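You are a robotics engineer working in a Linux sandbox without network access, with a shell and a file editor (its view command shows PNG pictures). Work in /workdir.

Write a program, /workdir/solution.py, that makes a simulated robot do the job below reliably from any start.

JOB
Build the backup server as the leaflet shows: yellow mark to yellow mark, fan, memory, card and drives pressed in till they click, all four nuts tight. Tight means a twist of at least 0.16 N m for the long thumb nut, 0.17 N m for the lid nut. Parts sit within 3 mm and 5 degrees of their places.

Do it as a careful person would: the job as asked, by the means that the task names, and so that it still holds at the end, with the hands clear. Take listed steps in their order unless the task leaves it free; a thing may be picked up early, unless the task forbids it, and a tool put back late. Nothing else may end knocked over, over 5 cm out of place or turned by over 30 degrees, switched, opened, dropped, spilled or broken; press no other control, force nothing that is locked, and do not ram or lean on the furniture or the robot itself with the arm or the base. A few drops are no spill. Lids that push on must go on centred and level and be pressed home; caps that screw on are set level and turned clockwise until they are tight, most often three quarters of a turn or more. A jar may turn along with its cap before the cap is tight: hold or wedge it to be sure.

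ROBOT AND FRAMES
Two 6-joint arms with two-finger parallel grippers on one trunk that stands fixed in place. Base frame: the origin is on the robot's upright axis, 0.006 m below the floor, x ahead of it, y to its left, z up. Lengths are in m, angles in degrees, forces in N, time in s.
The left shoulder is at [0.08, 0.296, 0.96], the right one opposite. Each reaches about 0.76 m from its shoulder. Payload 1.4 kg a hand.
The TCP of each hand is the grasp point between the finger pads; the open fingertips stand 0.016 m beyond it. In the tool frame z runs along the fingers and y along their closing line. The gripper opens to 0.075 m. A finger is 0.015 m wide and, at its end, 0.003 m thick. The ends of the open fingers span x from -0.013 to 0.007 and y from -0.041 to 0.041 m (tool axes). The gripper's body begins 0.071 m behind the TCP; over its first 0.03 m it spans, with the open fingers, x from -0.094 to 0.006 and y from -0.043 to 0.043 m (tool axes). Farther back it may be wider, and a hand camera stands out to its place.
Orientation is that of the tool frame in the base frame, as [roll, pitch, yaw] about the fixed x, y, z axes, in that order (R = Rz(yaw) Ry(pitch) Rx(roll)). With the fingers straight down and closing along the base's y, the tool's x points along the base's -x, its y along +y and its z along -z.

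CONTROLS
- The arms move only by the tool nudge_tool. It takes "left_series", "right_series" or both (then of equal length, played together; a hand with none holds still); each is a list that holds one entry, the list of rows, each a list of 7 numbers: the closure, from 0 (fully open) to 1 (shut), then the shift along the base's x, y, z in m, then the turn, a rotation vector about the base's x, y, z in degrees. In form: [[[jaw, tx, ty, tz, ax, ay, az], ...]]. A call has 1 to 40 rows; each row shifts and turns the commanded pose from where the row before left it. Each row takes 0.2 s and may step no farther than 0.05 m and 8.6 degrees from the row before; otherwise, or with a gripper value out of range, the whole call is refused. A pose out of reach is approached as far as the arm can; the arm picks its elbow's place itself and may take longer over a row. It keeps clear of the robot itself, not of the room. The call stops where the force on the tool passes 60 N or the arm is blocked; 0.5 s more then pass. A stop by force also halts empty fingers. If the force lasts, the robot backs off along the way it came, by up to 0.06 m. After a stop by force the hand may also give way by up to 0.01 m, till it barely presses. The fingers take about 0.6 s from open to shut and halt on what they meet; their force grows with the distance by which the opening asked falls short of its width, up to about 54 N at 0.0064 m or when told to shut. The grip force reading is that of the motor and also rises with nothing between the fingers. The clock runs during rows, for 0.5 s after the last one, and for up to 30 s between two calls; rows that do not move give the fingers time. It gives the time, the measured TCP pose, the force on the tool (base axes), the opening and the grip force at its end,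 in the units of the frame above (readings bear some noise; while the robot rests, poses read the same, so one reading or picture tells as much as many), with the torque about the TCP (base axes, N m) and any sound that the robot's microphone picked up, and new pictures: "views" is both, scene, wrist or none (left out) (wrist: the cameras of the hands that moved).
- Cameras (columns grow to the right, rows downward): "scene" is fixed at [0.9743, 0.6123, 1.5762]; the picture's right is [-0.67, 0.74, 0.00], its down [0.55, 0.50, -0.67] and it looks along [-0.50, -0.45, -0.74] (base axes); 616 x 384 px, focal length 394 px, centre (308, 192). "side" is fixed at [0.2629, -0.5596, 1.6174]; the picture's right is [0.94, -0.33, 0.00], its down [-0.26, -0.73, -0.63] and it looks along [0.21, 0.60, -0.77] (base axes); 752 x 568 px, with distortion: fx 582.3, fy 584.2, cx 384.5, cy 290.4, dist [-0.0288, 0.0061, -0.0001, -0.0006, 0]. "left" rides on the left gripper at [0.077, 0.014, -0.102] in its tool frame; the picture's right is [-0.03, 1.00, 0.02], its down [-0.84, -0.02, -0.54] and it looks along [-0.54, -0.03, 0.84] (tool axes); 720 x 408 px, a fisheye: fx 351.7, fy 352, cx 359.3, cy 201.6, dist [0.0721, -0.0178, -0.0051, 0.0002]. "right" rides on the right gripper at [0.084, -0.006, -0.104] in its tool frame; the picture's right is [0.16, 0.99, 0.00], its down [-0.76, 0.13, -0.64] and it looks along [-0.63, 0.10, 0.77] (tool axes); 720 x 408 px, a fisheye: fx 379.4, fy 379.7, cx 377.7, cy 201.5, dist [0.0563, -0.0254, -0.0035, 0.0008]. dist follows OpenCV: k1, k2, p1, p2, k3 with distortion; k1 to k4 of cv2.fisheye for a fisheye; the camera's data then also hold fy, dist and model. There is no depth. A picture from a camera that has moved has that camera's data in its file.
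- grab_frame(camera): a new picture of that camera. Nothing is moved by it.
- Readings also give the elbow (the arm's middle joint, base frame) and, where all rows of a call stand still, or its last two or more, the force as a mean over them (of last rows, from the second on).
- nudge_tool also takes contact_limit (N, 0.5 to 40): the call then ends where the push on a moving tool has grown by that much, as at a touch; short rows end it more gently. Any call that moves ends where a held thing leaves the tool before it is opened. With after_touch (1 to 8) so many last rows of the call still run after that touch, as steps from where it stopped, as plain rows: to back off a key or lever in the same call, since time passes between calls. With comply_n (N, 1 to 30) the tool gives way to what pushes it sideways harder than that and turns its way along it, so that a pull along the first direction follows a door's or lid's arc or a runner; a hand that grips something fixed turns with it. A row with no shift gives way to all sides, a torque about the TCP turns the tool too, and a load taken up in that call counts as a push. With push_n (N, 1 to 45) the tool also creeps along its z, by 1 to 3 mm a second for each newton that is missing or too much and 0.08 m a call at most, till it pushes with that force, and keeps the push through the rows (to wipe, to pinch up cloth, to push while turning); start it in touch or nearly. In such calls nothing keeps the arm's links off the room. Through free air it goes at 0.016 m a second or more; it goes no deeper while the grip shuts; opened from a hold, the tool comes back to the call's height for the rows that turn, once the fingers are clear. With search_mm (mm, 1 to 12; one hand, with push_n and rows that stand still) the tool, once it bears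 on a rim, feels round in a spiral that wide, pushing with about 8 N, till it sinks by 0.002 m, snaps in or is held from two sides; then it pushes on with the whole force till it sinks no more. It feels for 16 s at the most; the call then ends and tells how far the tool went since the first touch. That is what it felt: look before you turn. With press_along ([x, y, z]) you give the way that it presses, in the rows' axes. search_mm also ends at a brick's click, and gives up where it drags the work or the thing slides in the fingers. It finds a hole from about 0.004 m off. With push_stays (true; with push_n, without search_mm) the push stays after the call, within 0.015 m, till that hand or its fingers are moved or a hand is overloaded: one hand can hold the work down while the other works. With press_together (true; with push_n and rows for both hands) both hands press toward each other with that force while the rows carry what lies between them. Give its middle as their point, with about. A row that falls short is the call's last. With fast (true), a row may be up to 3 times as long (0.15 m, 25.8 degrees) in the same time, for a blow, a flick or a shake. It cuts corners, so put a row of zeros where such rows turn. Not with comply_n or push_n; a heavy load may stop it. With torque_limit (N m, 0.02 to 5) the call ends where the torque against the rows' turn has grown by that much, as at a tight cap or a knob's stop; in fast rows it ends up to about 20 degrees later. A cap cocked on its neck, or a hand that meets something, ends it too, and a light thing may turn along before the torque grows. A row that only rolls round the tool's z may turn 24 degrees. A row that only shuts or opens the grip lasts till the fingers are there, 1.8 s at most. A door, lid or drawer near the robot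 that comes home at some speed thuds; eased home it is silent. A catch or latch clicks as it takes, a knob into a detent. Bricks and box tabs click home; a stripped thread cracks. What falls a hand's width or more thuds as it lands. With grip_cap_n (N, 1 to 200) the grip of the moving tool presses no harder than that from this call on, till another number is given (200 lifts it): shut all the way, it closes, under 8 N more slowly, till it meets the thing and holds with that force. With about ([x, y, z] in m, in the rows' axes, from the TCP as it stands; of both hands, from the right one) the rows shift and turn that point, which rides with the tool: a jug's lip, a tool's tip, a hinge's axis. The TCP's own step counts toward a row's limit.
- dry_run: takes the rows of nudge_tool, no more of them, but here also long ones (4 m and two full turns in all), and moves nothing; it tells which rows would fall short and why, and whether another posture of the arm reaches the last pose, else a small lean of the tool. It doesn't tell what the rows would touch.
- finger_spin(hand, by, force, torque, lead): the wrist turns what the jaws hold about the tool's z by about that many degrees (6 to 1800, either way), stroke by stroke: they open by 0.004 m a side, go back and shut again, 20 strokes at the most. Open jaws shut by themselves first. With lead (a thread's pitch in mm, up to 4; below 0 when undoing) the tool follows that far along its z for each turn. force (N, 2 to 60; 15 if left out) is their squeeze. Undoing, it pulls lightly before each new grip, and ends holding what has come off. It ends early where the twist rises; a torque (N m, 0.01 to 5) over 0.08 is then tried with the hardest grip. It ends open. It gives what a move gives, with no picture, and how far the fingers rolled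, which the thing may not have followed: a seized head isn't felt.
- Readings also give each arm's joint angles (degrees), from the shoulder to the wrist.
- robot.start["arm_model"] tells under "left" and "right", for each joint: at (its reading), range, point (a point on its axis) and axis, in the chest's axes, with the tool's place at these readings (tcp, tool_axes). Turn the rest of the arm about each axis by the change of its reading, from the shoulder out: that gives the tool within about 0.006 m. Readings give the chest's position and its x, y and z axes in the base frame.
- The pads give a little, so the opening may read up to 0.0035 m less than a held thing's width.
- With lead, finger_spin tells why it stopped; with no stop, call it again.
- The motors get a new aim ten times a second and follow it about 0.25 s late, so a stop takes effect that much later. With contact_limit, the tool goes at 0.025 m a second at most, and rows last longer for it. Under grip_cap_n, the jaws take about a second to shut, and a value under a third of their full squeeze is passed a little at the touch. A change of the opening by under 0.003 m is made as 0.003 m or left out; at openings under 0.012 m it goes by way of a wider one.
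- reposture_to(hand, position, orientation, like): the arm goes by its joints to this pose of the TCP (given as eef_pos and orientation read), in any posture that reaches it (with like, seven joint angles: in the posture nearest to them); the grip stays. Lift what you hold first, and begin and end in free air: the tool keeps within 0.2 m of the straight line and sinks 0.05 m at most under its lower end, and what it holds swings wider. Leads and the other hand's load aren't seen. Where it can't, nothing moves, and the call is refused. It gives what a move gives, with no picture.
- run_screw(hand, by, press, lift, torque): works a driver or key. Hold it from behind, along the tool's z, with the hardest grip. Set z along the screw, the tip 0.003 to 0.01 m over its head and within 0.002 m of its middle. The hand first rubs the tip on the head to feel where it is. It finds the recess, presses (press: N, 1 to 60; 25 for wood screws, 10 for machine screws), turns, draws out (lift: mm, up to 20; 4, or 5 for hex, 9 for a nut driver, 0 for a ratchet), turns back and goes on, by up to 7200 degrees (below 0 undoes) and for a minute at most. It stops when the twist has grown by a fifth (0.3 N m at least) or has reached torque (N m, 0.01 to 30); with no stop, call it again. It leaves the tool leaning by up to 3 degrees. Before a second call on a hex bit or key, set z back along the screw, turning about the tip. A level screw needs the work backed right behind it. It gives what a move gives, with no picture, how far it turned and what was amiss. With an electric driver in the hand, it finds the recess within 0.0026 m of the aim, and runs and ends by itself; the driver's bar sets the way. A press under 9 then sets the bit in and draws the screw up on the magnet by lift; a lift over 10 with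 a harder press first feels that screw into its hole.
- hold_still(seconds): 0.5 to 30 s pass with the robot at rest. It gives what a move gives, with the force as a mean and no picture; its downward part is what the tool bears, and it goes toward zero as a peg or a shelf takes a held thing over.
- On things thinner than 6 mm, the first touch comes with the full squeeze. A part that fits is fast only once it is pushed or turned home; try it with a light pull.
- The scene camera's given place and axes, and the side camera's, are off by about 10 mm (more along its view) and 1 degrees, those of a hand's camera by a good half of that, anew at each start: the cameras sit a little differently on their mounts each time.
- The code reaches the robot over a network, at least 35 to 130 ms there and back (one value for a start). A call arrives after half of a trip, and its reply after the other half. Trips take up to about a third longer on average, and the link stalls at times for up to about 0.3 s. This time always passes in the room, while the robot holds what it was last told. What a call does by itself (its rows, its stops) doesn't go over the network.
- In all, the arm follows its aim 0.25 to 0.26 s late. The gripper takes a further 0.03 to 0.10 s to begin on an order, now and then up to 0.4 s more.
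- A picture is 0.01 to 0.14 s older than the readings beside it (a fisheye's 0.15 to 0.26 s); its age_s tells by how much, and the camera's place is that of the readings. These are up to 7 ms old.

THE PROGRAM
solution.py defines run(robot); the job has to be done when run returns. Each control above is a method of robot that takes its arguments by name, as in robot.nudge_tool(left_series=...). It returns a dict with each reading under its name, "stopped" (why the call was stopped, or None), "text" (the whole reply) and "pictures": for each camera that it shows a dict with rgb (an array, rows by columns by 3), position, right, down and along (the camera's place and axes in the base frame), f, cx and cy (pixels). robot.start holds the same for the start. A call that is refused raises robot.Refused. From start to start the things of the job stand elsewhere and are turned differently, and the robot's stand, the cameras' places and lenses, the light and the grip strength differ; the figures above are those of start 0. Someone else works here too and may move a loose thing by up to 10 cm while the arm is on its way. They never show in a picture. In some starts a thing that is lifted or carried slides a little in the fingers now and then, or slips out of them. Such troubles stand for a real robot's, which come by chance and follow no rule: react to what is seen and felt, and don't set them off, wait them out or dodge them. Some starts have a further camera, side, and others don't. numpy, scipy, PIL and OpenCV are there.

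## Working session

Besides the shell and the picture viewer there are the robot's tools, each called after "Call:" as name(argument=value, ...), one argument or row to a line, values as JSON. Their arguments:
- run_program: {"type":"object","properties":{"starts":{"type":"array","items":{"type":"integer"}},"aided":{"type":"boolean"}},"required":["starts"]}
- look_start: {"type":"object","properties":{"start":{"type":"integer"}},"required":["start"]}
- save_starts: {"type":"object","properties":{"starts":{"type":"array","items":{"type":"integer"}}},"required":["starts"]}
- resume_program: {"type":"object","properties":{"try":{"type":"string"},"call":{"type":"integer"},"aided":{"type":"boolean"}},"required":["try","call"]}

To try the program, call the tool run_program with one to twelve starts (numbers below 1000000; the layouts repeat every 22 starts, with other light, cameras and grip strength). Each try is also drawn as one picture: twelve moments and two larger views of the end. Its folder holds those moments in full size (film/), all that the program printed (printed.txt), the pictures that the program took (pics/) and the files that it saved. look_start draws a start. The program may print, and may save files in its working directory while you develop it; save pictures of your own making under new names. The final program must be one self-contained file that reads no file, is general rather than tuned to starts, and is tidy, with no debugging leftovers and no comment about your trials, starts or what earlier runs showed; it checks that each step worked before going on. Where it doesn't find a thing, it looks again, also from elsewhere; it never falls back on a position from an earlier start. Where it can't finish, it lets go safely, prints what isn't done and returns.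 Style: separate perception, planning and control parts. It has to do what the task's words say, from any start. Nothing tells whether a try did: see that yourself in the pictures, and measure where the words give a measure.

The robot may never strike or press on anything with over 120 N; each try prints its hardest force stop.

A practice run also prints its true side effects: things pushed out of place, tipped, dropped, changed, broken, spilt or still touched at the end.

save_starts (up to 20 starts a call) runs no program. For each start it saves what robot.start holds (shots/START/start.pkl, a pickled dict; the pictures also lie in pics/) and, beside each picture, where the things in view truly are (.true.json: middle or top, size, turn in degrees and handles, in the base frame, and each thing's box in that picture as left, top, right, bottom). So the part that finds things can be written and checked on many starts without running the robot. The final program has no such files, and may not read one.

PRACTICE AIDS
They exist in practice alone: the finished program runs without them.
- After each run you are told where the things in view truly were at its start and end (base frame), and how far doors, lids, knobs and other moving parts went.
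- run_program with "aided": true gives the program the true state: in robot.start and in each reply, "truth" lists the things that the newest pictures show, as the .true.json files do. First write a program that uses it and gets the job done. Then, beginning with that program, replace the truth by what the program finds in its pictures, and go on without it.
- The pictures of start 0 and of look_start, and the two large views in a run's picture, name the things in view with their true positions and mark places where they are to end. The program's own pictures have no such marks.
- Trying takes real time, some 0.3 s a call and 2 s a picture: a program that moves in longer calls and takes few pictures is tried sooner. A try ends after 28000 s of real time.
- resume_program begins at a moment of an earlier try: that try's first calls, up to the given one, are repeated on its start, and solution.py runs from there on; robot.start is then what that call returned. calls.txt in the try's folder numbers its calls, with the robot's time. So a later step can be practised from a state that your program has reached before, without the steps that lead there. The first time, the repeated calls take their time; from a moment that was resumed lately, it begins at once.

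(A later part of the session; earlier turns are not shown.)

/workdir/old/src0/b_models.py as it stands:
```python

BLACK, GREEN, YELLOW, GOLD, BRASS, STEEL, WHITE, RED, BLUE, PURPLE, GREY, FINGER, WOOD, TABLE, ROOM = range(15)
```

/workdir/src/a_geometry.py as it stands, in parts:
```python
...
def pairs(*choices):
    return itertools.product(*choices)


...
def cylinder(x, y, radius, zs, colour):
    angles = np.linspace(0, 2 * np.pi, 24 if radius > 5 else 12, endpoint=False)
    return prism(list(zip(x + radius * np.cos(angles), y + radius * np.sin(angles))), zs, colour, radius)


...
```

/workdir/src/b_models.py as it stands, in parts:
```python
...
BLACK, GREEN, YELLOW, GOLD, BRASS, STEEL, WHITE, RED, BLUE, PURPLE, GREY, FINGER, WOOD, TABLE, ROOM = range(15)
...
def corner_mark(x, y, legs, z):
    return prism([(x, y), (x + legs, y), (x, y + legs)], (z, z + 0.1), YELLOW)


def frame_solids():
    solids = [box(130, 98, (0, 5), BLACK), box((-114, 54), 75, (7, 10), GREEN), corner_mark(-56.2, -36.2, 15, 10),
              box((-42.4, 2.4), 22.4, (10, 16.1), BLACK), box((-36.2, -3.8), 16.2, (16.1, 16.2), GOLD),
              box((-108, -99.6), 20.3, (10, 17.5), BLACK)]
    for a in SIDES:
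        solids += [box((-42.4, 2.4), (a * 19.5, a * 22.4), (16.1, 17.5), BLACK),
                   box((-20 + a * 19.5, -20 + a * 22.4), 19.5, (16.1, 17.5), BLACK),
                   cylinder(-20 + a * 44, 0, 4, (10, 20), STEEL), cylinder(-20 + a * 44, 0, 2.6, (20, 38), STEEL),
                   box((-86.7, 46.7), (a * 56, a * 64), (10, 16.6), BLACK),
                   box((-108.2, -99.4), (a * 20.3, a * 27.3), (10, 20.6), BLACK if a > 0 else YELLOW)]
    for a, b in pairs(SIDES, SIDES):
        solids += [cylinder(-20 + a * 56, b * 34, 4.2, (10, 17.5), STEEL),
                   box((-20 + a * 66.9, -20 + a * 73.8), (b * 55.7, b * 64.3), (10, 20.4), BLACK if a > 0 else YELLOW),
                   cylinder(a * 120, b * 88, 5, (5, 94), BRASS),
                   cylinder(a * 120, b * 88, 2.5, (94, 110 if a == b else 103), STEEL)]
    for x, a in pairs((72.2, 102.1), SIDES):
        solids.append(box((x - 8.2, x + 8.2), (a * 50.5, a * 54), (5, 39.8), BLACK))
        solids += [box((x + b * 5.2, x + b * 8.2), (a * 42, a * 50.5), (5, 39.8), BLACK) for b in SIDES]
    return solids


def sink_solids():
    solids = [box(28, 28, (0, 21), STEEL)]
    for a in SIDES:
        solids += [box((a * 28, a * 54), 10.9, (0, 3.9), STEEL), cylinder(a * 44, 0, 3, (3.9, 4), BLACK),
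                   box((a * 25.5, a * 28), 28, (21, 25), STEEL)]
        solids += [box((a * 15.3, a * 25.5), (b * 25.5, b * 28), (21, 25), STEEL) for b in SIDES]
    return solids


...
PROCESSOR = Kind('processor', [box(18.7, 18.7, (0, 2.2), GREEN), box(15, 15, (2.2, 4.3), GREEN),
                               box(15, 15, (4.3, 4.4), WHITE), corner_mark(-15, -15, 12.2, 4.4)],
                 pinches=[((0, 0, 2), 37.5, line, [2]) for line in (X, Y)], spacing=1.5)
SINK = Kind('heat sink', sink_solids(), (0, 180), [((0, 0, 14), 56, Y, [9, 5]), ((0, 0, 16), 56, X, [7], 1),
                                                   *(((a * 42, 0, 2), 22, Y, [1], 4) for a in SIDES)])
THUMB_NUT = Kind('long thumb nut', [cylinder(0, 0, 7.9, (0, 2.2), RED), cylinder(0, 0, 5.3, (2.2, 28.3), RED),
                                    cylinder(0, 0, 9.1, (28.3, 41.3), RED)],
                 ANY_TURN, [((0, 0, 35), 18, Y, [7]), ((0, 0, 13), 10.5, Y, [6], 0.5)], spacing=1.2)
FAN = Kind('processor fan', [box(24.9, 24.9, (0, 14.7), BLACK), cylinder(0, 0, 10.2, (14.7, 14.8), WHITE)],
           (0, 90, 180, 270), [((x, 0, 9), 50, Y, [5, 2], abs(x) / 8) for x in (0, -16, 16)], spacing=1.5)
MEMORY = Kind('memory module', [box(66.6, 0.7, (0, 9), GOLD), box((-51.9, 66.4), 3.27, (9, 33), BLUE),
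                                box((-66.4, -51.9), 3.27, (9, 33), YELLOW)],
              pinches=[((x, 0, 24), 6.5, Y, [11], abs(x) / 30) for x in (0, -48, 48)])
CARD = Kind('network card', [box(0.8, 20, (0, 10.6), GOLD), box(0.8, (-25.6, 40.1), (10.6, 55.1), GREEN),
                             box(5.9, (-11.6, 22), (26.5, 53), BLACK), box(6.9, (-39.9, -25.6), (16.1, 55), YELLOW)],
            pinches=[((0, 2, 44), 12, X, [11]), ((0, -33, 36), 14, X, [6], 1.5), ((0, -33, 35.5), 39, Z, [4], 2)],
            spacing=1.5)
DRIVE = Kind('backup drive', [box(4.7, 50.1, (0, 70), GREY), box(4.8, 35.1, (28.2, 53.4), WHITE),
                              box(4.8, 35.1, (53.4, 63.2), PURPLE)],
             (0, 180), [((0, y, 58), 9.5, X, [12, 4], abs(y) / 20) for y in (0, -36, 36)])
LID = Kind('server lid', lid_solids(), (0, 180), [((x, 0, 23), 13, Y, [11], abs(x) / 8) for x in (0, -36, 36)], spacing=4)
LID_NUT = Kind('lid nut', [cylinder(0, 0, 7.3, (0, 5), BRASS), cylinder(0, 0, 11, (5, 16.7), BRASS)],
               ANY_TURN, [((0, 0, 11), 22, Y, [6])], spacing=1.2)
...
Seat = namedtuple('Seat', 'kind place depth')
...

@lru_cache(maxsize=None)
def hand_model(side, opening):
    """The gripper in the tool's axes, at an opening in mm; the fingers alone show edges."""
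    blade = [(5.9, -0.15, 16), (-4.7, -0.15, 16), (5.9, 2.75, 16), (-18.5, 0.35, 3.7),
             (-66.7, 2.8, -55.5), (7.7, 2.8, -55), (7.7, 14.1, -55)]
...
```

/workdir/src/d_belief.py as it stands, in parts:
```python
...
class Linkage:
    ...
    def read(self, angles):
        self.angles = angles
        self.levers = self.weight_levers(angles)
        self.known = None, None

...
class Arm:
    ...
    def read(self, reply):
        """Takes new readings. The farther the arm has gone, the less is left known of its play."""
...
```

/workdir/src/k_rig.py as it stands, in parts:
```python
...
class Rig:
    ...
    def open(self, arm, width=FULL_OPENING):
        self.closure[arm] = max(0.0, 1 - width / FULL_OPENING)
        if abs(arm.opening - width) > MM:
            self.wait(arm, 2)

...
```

View /workdir/v/a.png

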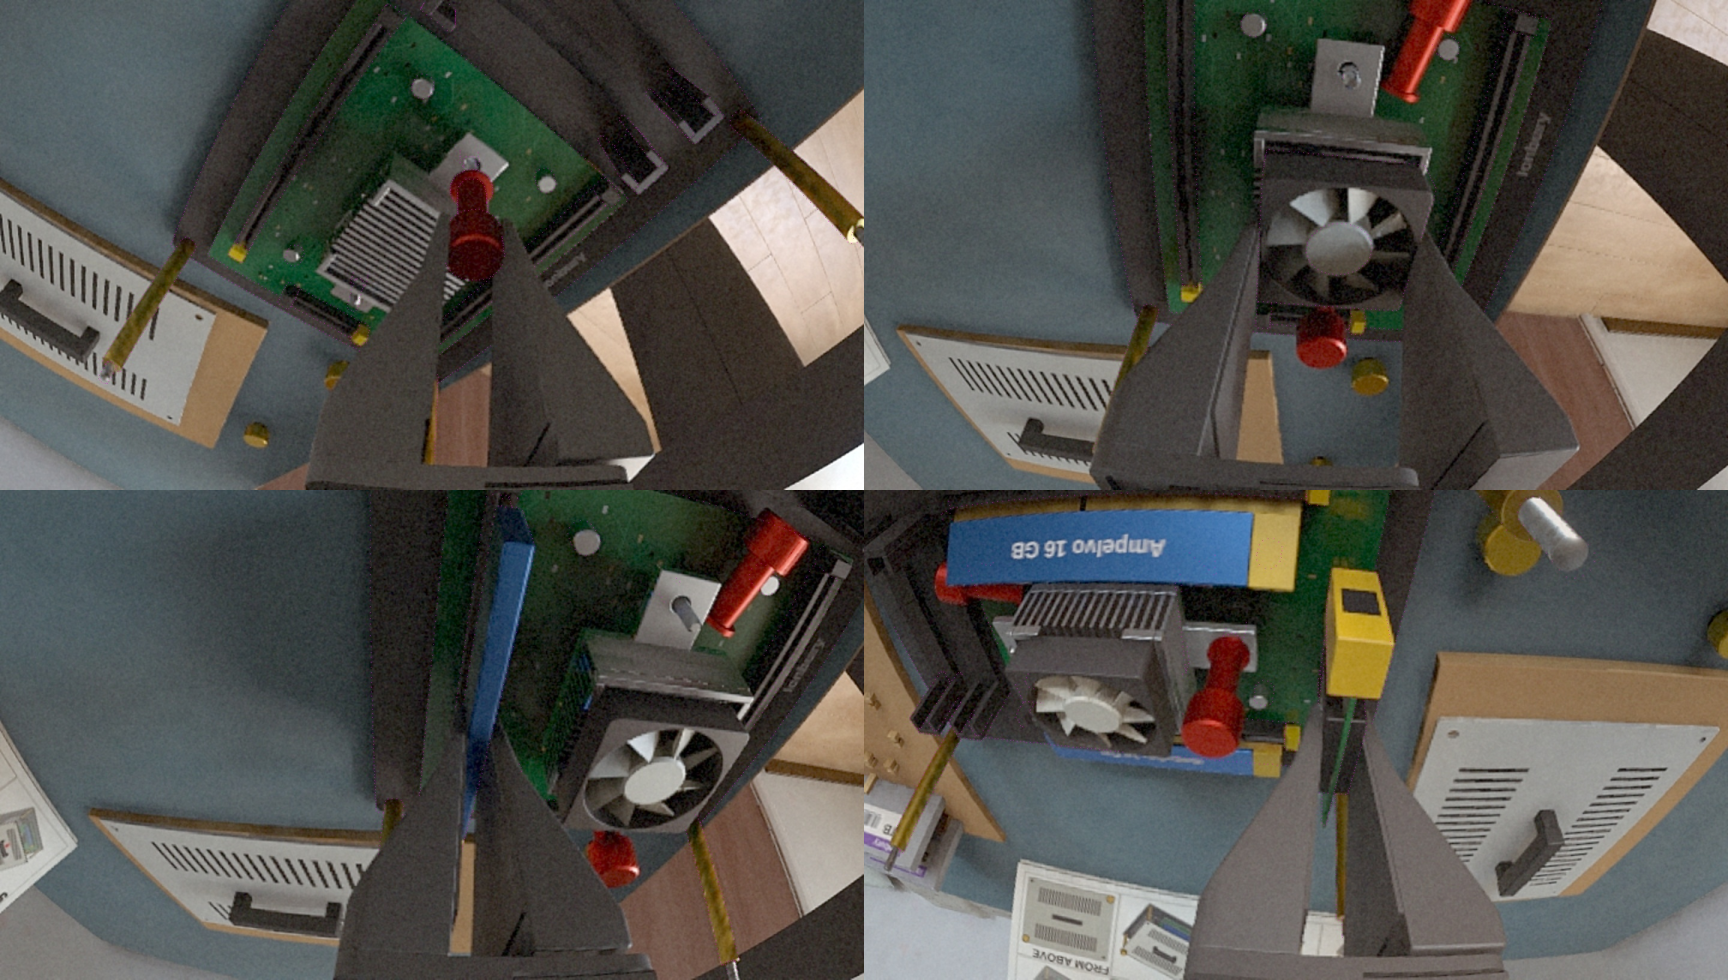

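View /workdir/start0/pics/000_side.png

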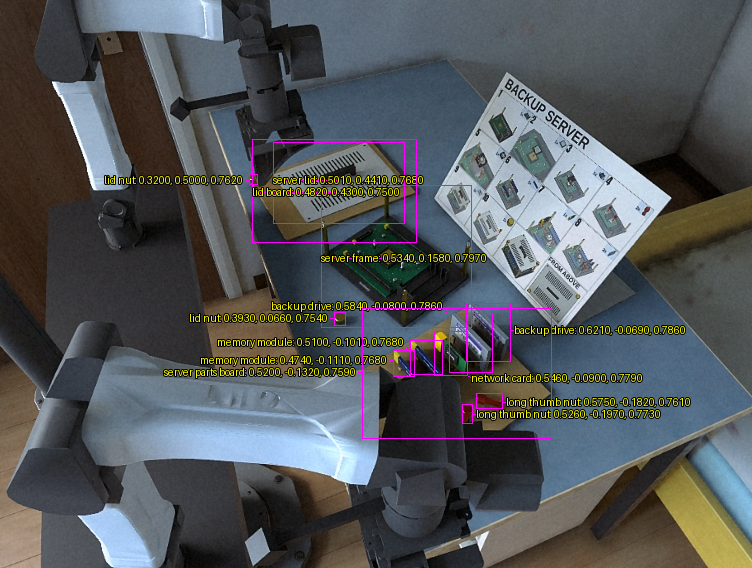

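```bash
cd /workdir; python - <<'E'
import re
p='src/b_models.py'; s=open(p).read()
a=s.index('def frame_solids'); b=s.index('def sink_solids')
s=s[:a]+'''def frame_solids():
    solids = [box(130, 98, (0, 7), BLACK), box((-114, 54), 75, (9, 12), GREEN), corner_mark(-56.2, -36.2, 15, 12),
              box((-42.4, 2.4), 22.4, (12, 18.1), BLACK), box((-36.2, -3.8), 16.2, (18.1, 18.2), GOLD),
              box((-108, -99.6), 20.3, (12, 19.2), BLACK)]
    for a in SIDES:
        solids += [box((-42.4, 2.4), (a * 19.5, a * 22.4), (18.1, 19.7), BLACK),
                   box((-20 + a * 19.5, -20 + a * 22.4), 19.5, (18.1, 19.7), BLACK),
                   cylinder(-20 + a * 44, 0, 4, (12, 22), STEEL), cylinder(-20 + a * 44, 0, 2.6, (22, 38.5), STEEL),
                   box((-86.7, 46.7), (a * 56, a * 64), (12, 19.2), BLACK),
                   box((-108.2, -99.4), (a * 20.3, a * 27.3), (12, 22.5), BLACK if a > 0 else YELLOW)]
    for a, b in pairs(SIDES, SIDES):
        solids += [cylinder(-20 + a * 56, b * 34, 4.2, (12, 19.5), STEEL),
                   box((-20 + a * 66.9, -20 + a * 73.8), (b * 55.7, b * 64.3), (12, 22.5), BLACK if a > 0 else YELLOW),
                   cylinder(a * 120, b * 88, 5, (7, 96), BRASS),
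                   cylinder(a * 120, b * 88, 2.5, (96, 110 if a == b else 103), STEEL)]
    for x, a in pairs((72.2, 102.1), SIDES):
        solids.append(box((x - 8.2, x + 8.2), (a * 50.5, a * 54), (7, 42), BLACK))
        solids += [box((x + b * 5.2, x + b * 8.2), (a * 42, a * 50.5), (7, 42), BLACK) for b in SIDES]
    return solids


'''+s[b:]
a=s.index('SEATS = '); b=s.index('\n\n\n@lru_cache')
s=s[:a]+'''SEATS = [Seat(PROCESSOR, (-20, 0, 18.2), 1.5),
         Seat(SINK, (-20, 0, 22.5), 16),
         *(Seat(THUMB_NUT, (-20 + a * 44, 0, 26.5), 12) for a in SIDES),
         Seat(FAN, (-20, 0, 43.4), 4),
         *(Seat(MEMORY, (-20, a * 60, 12), 7.2) for a in SIDES),
         Seat(CARD, (-103.8, 0, 12), 7.2),
         *(Seat(DRIVE, (x, 0, 7), 35) for x in (72.2, 102.1)),
         Seat(LID, (0, 0, 96), 14),
         *(Seat(LID_NUT, (a * 120, a * 88, 100), 10) for a in SIDES)]'''+s[b:]
open(p,'w').write(s)
E
for s in 15 37; do grep -E "^plan|>> (ready|blind|released)|Setback" runs/009_start$s/say.txt | sed 's/ F \[.*//; s/  */ /g' | awk '/plan memory/{f=1} f' ; done
```

```text
plan memory module cost 0.8 right slant 0.0 0.0
 >> ready #277 est [-0.3 -0.7 9.5 0. -0.2 0.1] true [-0. -0.4 11.7 0. 0. ]
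 >> blind #278 est [ 1.1 -0.8 5.8 0.3 -2.8 0.4] true [-0.9 1.8 9.6 0. 3. ]
 >> released #283 est [ 1.9 1.3 -2.6 0.4 -2.2 0.9] true [ 11.2 -16.1 4.4 -7. 31. ]
plan memory module cost 0.6 right slant 0.0 0.0
 >> ready #314 est [ 0.1 -0.5 9.4 0. -0.1 -0. ] true [-1. 0.8 11.7 0. 0. ]
 >> blind #315 est [ 1.1 -1.7 5.2 -0.5 0.7 0.4] true [0.1 0.7 8.6 0. 1. ]
 >> released #320 est [ 0.6 -1.6 7.2 -0.3 0.6 0.8] true [ 0.4 4.9 8.6 1. 16. ]
plan network card cost 1.2 right slant 10.0 10.0
 >> ready #357 est [ 0.3 -1.2 11.1 -0.2 -0.4 -0. ] true [355.1 59. -1.4 -87. 1. ]
 >> blind #358 est [-0.7 -0.1 8.5 -0.6 -0.4 0.5] true [355.1 59. -1.4 -87. 1. ]
 >> released #363 est [-0.8 -2.6 10.3 -0.9 0. 0.4] true [355.1 59. -1.4 -87. 1. ]
plan backup drive cost 1.3 right slant 8.0 0.0
 >> ready #400 est [-0.5 -0.1 35.8 -0. 0.1 0. ] true [178.8 102.2 3.5 93. 0. ]
 >> blind #401 est [ 0.5 0.6 -37.7 -0. -0.2 0.1] true [178.8 102.2 3.5 93. 0. ]
 >> released #406 est [ 1.2 4.7 -38. 0.9 -0.3 -0. ] true [178.8 102.2 3.5 93. 0. ]
plan backup drive cost 3.8 right slant 16.0 0.0
 >> ready #440 est [ 0.4 -0.2 37.1 0. -0.1 -0. ] true [148.9 102.2 3.5 93. 0. ]
 >> blind #441 est [ 24.5 1.6 -25.2 0.3 -10.7 -0.3] true [148.9 102.2 3.5 93. 0. ]
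 >> released #446 est [ 23.1 6.1 -25.7 0.5 -10.8 0.1] true [148.9 102.2 3.5 93. 0. ]
plan server lid cost 1.2 left slant 10.0 10.0
 >> ready #475 est [ 0.1 0.3 18.5 -0. -0. -0. ] true [-341. 131.9 -84.4 -84. 0. ]
 >> blind #476 est [ 1.4 -1.8 -40.1 -1. -0.6 0.1] true [-341. 131.9 -84.4 -84. 0. ]
 >> released #481 est [ 7.5 -2.7 -40.4 -1.2 -1.9 0.4] true [-341. 131.9 -84.4 -84. 0. ]
plan lid nut cost 1.7 right slant 0.0 0.0
 >> ready #518 est [ 1.3 0.9 16.4 0. 0.1 0.3] true [ 2.4 0.2 21. -157. 1. ]
 >> blind #519 est [ 3.3 0.5 7.4 -1.3 -3.6 -0.6] true [ 1.5 1.3 12.6 -158. 5. ]
 >> released #530 est [ -0.2 0.4 0.6 0. -0. 120. ] true [ 1.5 1.3 12.6 -158. 5. ]
plan lid nut cost 0.9 left slant 0.0 0.0
 >> ready #554 est [-0.5 -0.1 15.5 0.3 -0. -0.2] true [-265.9 43.9 -88. -13. 0. ]
 >> blind #555 est [ 0.7 -1.8 0.5 -2. -1.1 -0.6] true [-265.9 43.9 -88. -13. 0. ]
 >> released #566 est [-0.6 -1.3 5.2 1.1 -0.1 80.1] true [-265.9 43.9 -88. -13. 0. ]
plan memory module cost 0.8 right slant 0.0 0.0
 >> ready #279 est [ 0.3 -1. 8.7 -0.1 0.1 -0.1] true [ 4.4 2. 15.9 0. 2. ]
 >> blind #280 est [ 6.2 3.4 -6.8 5.2 -5.2 1. ] true [1.5 6.5 2.3 0. 8. ]
 >> released #285 est [ 7.9 4.5 -2.7 2. -18.9 0.5] true [ 1.5 5.4 1.2 0. 20. ]
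plan memory module cost 0.6 right slant 0.0 0.0
 >> ready #320 est [-0.4 -0.8 9. -0.2 0.1 0. ] true [ 2.2 1.1 11.7 0. 3. ]
 >> blind #321 est [ 3.2 1. -0.2 2.5 -1.2 0.3] true [1.3 4.3 2.3 1. 4. ]
 >> released #326 est [ 0.2 -0.8 -5.6 -4.1 -0.5 -0.9] true [ -0. -21.9 -12.4 0. 103. ]
plan network card cost 1.2 right slant 10.0 10.0
 >> ready #359 est [-1. 0.1 11.5 0.3 0.1 -0. ] true [-0.2 -2. 14.3 0. 4. ]
 >> blind #360 est [ 1.3 3.8 7.6 1.6 -0.3 0.4] true [-2.1 2.3 11.2 1. 5. ]
 >> released #365 est [0.8 2.1 9.5 1.8 0.1 0.6] true [10.2 -2.5 7. 2. 23. ]
plan backup drive cost 1.3 right slant 8.0 0.0
 >> ready #400 est [ 1.6 0.4 38. 0. 0. -0. ] true [-0.7 1.5 42.3 1. 1. ]
 >> blind #401 est [ 8. 4. 30.4 1.6 -3.6 -0.5] true [-2.6 6.8 34.9 0. 4. ]
 >> released #406 est [-4.7 0.5 11.6 2.9 -4.4 -2.2] true [ 0.4 3.5 22.3 -2. 21. ]
plan backup drive cost 4.3 right slant 16.0 0.0
 >> ready #438 est [-0.1 -0.2 37.3 -0.2 0. -0.2] true [-29.5 3.5 22.3 -2. 21. ]
 >> blind #439 est [ 21.1 10.6 -26. 6.7 -8.4 -0.4] true [-28.4 3.5 22.3 -1. 22. ]
 >> released #444 est [ 15.1 4.9 -32.2 5.5 -7.7 -0.3] true [-34.7 3.8 22.3 -4. 21. ]
plan server lid cost 1.2 left slant 10.0 10.0
 >> ready #477 est [ 1. -1. 19.8 -0.3 -0.1 0.1] true [ 0.1 2.1 19.4 -180. 1. ]
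 >> blind #478 est [ 0.5 -0.5 12.8 -1.3 2.5 -0.4] true [ 0.1 1. 14.2 -180. 2. ]
 >> released #483 est [ 3.1 -1. 11.8 -5. -0.2 0.8] true [ -1. 1.1 11.1 -179. 4. ]
plan lid nut cost 3.2 right slant 10.0 10.0
 >> ready #519 est [ 0.1 -0.3 15.5 0. -0.1 -0. ] true [ 0.2 1.2 18.9 -157. 2. ]
 >> blind #520 est [ 1.5 -2. 11.9 -0.8 -2.7 0.2] true [ 0.2 2.3 16.8 -156. 4. ]
 >> released #531 est [ 1.5 -1. 0.1 -0.6 0.1 119.9] true [ 11.6 19.5 -95.4 -172. 87. ]
plan lid nut cost 1.1 left slant 0.0 0.0
 >> ready #566 est [ 0.7 -0.5 15.3 -0. -0.1 -0.1] true [ -0.2 -1.2 19.9 -82. 2. ]
 >> blind #567 est [ 1.4 -1.6 -1. -1.8 -1. -0.6] true [ -0.2 -1.2 5.3 -85. 0. ]
```

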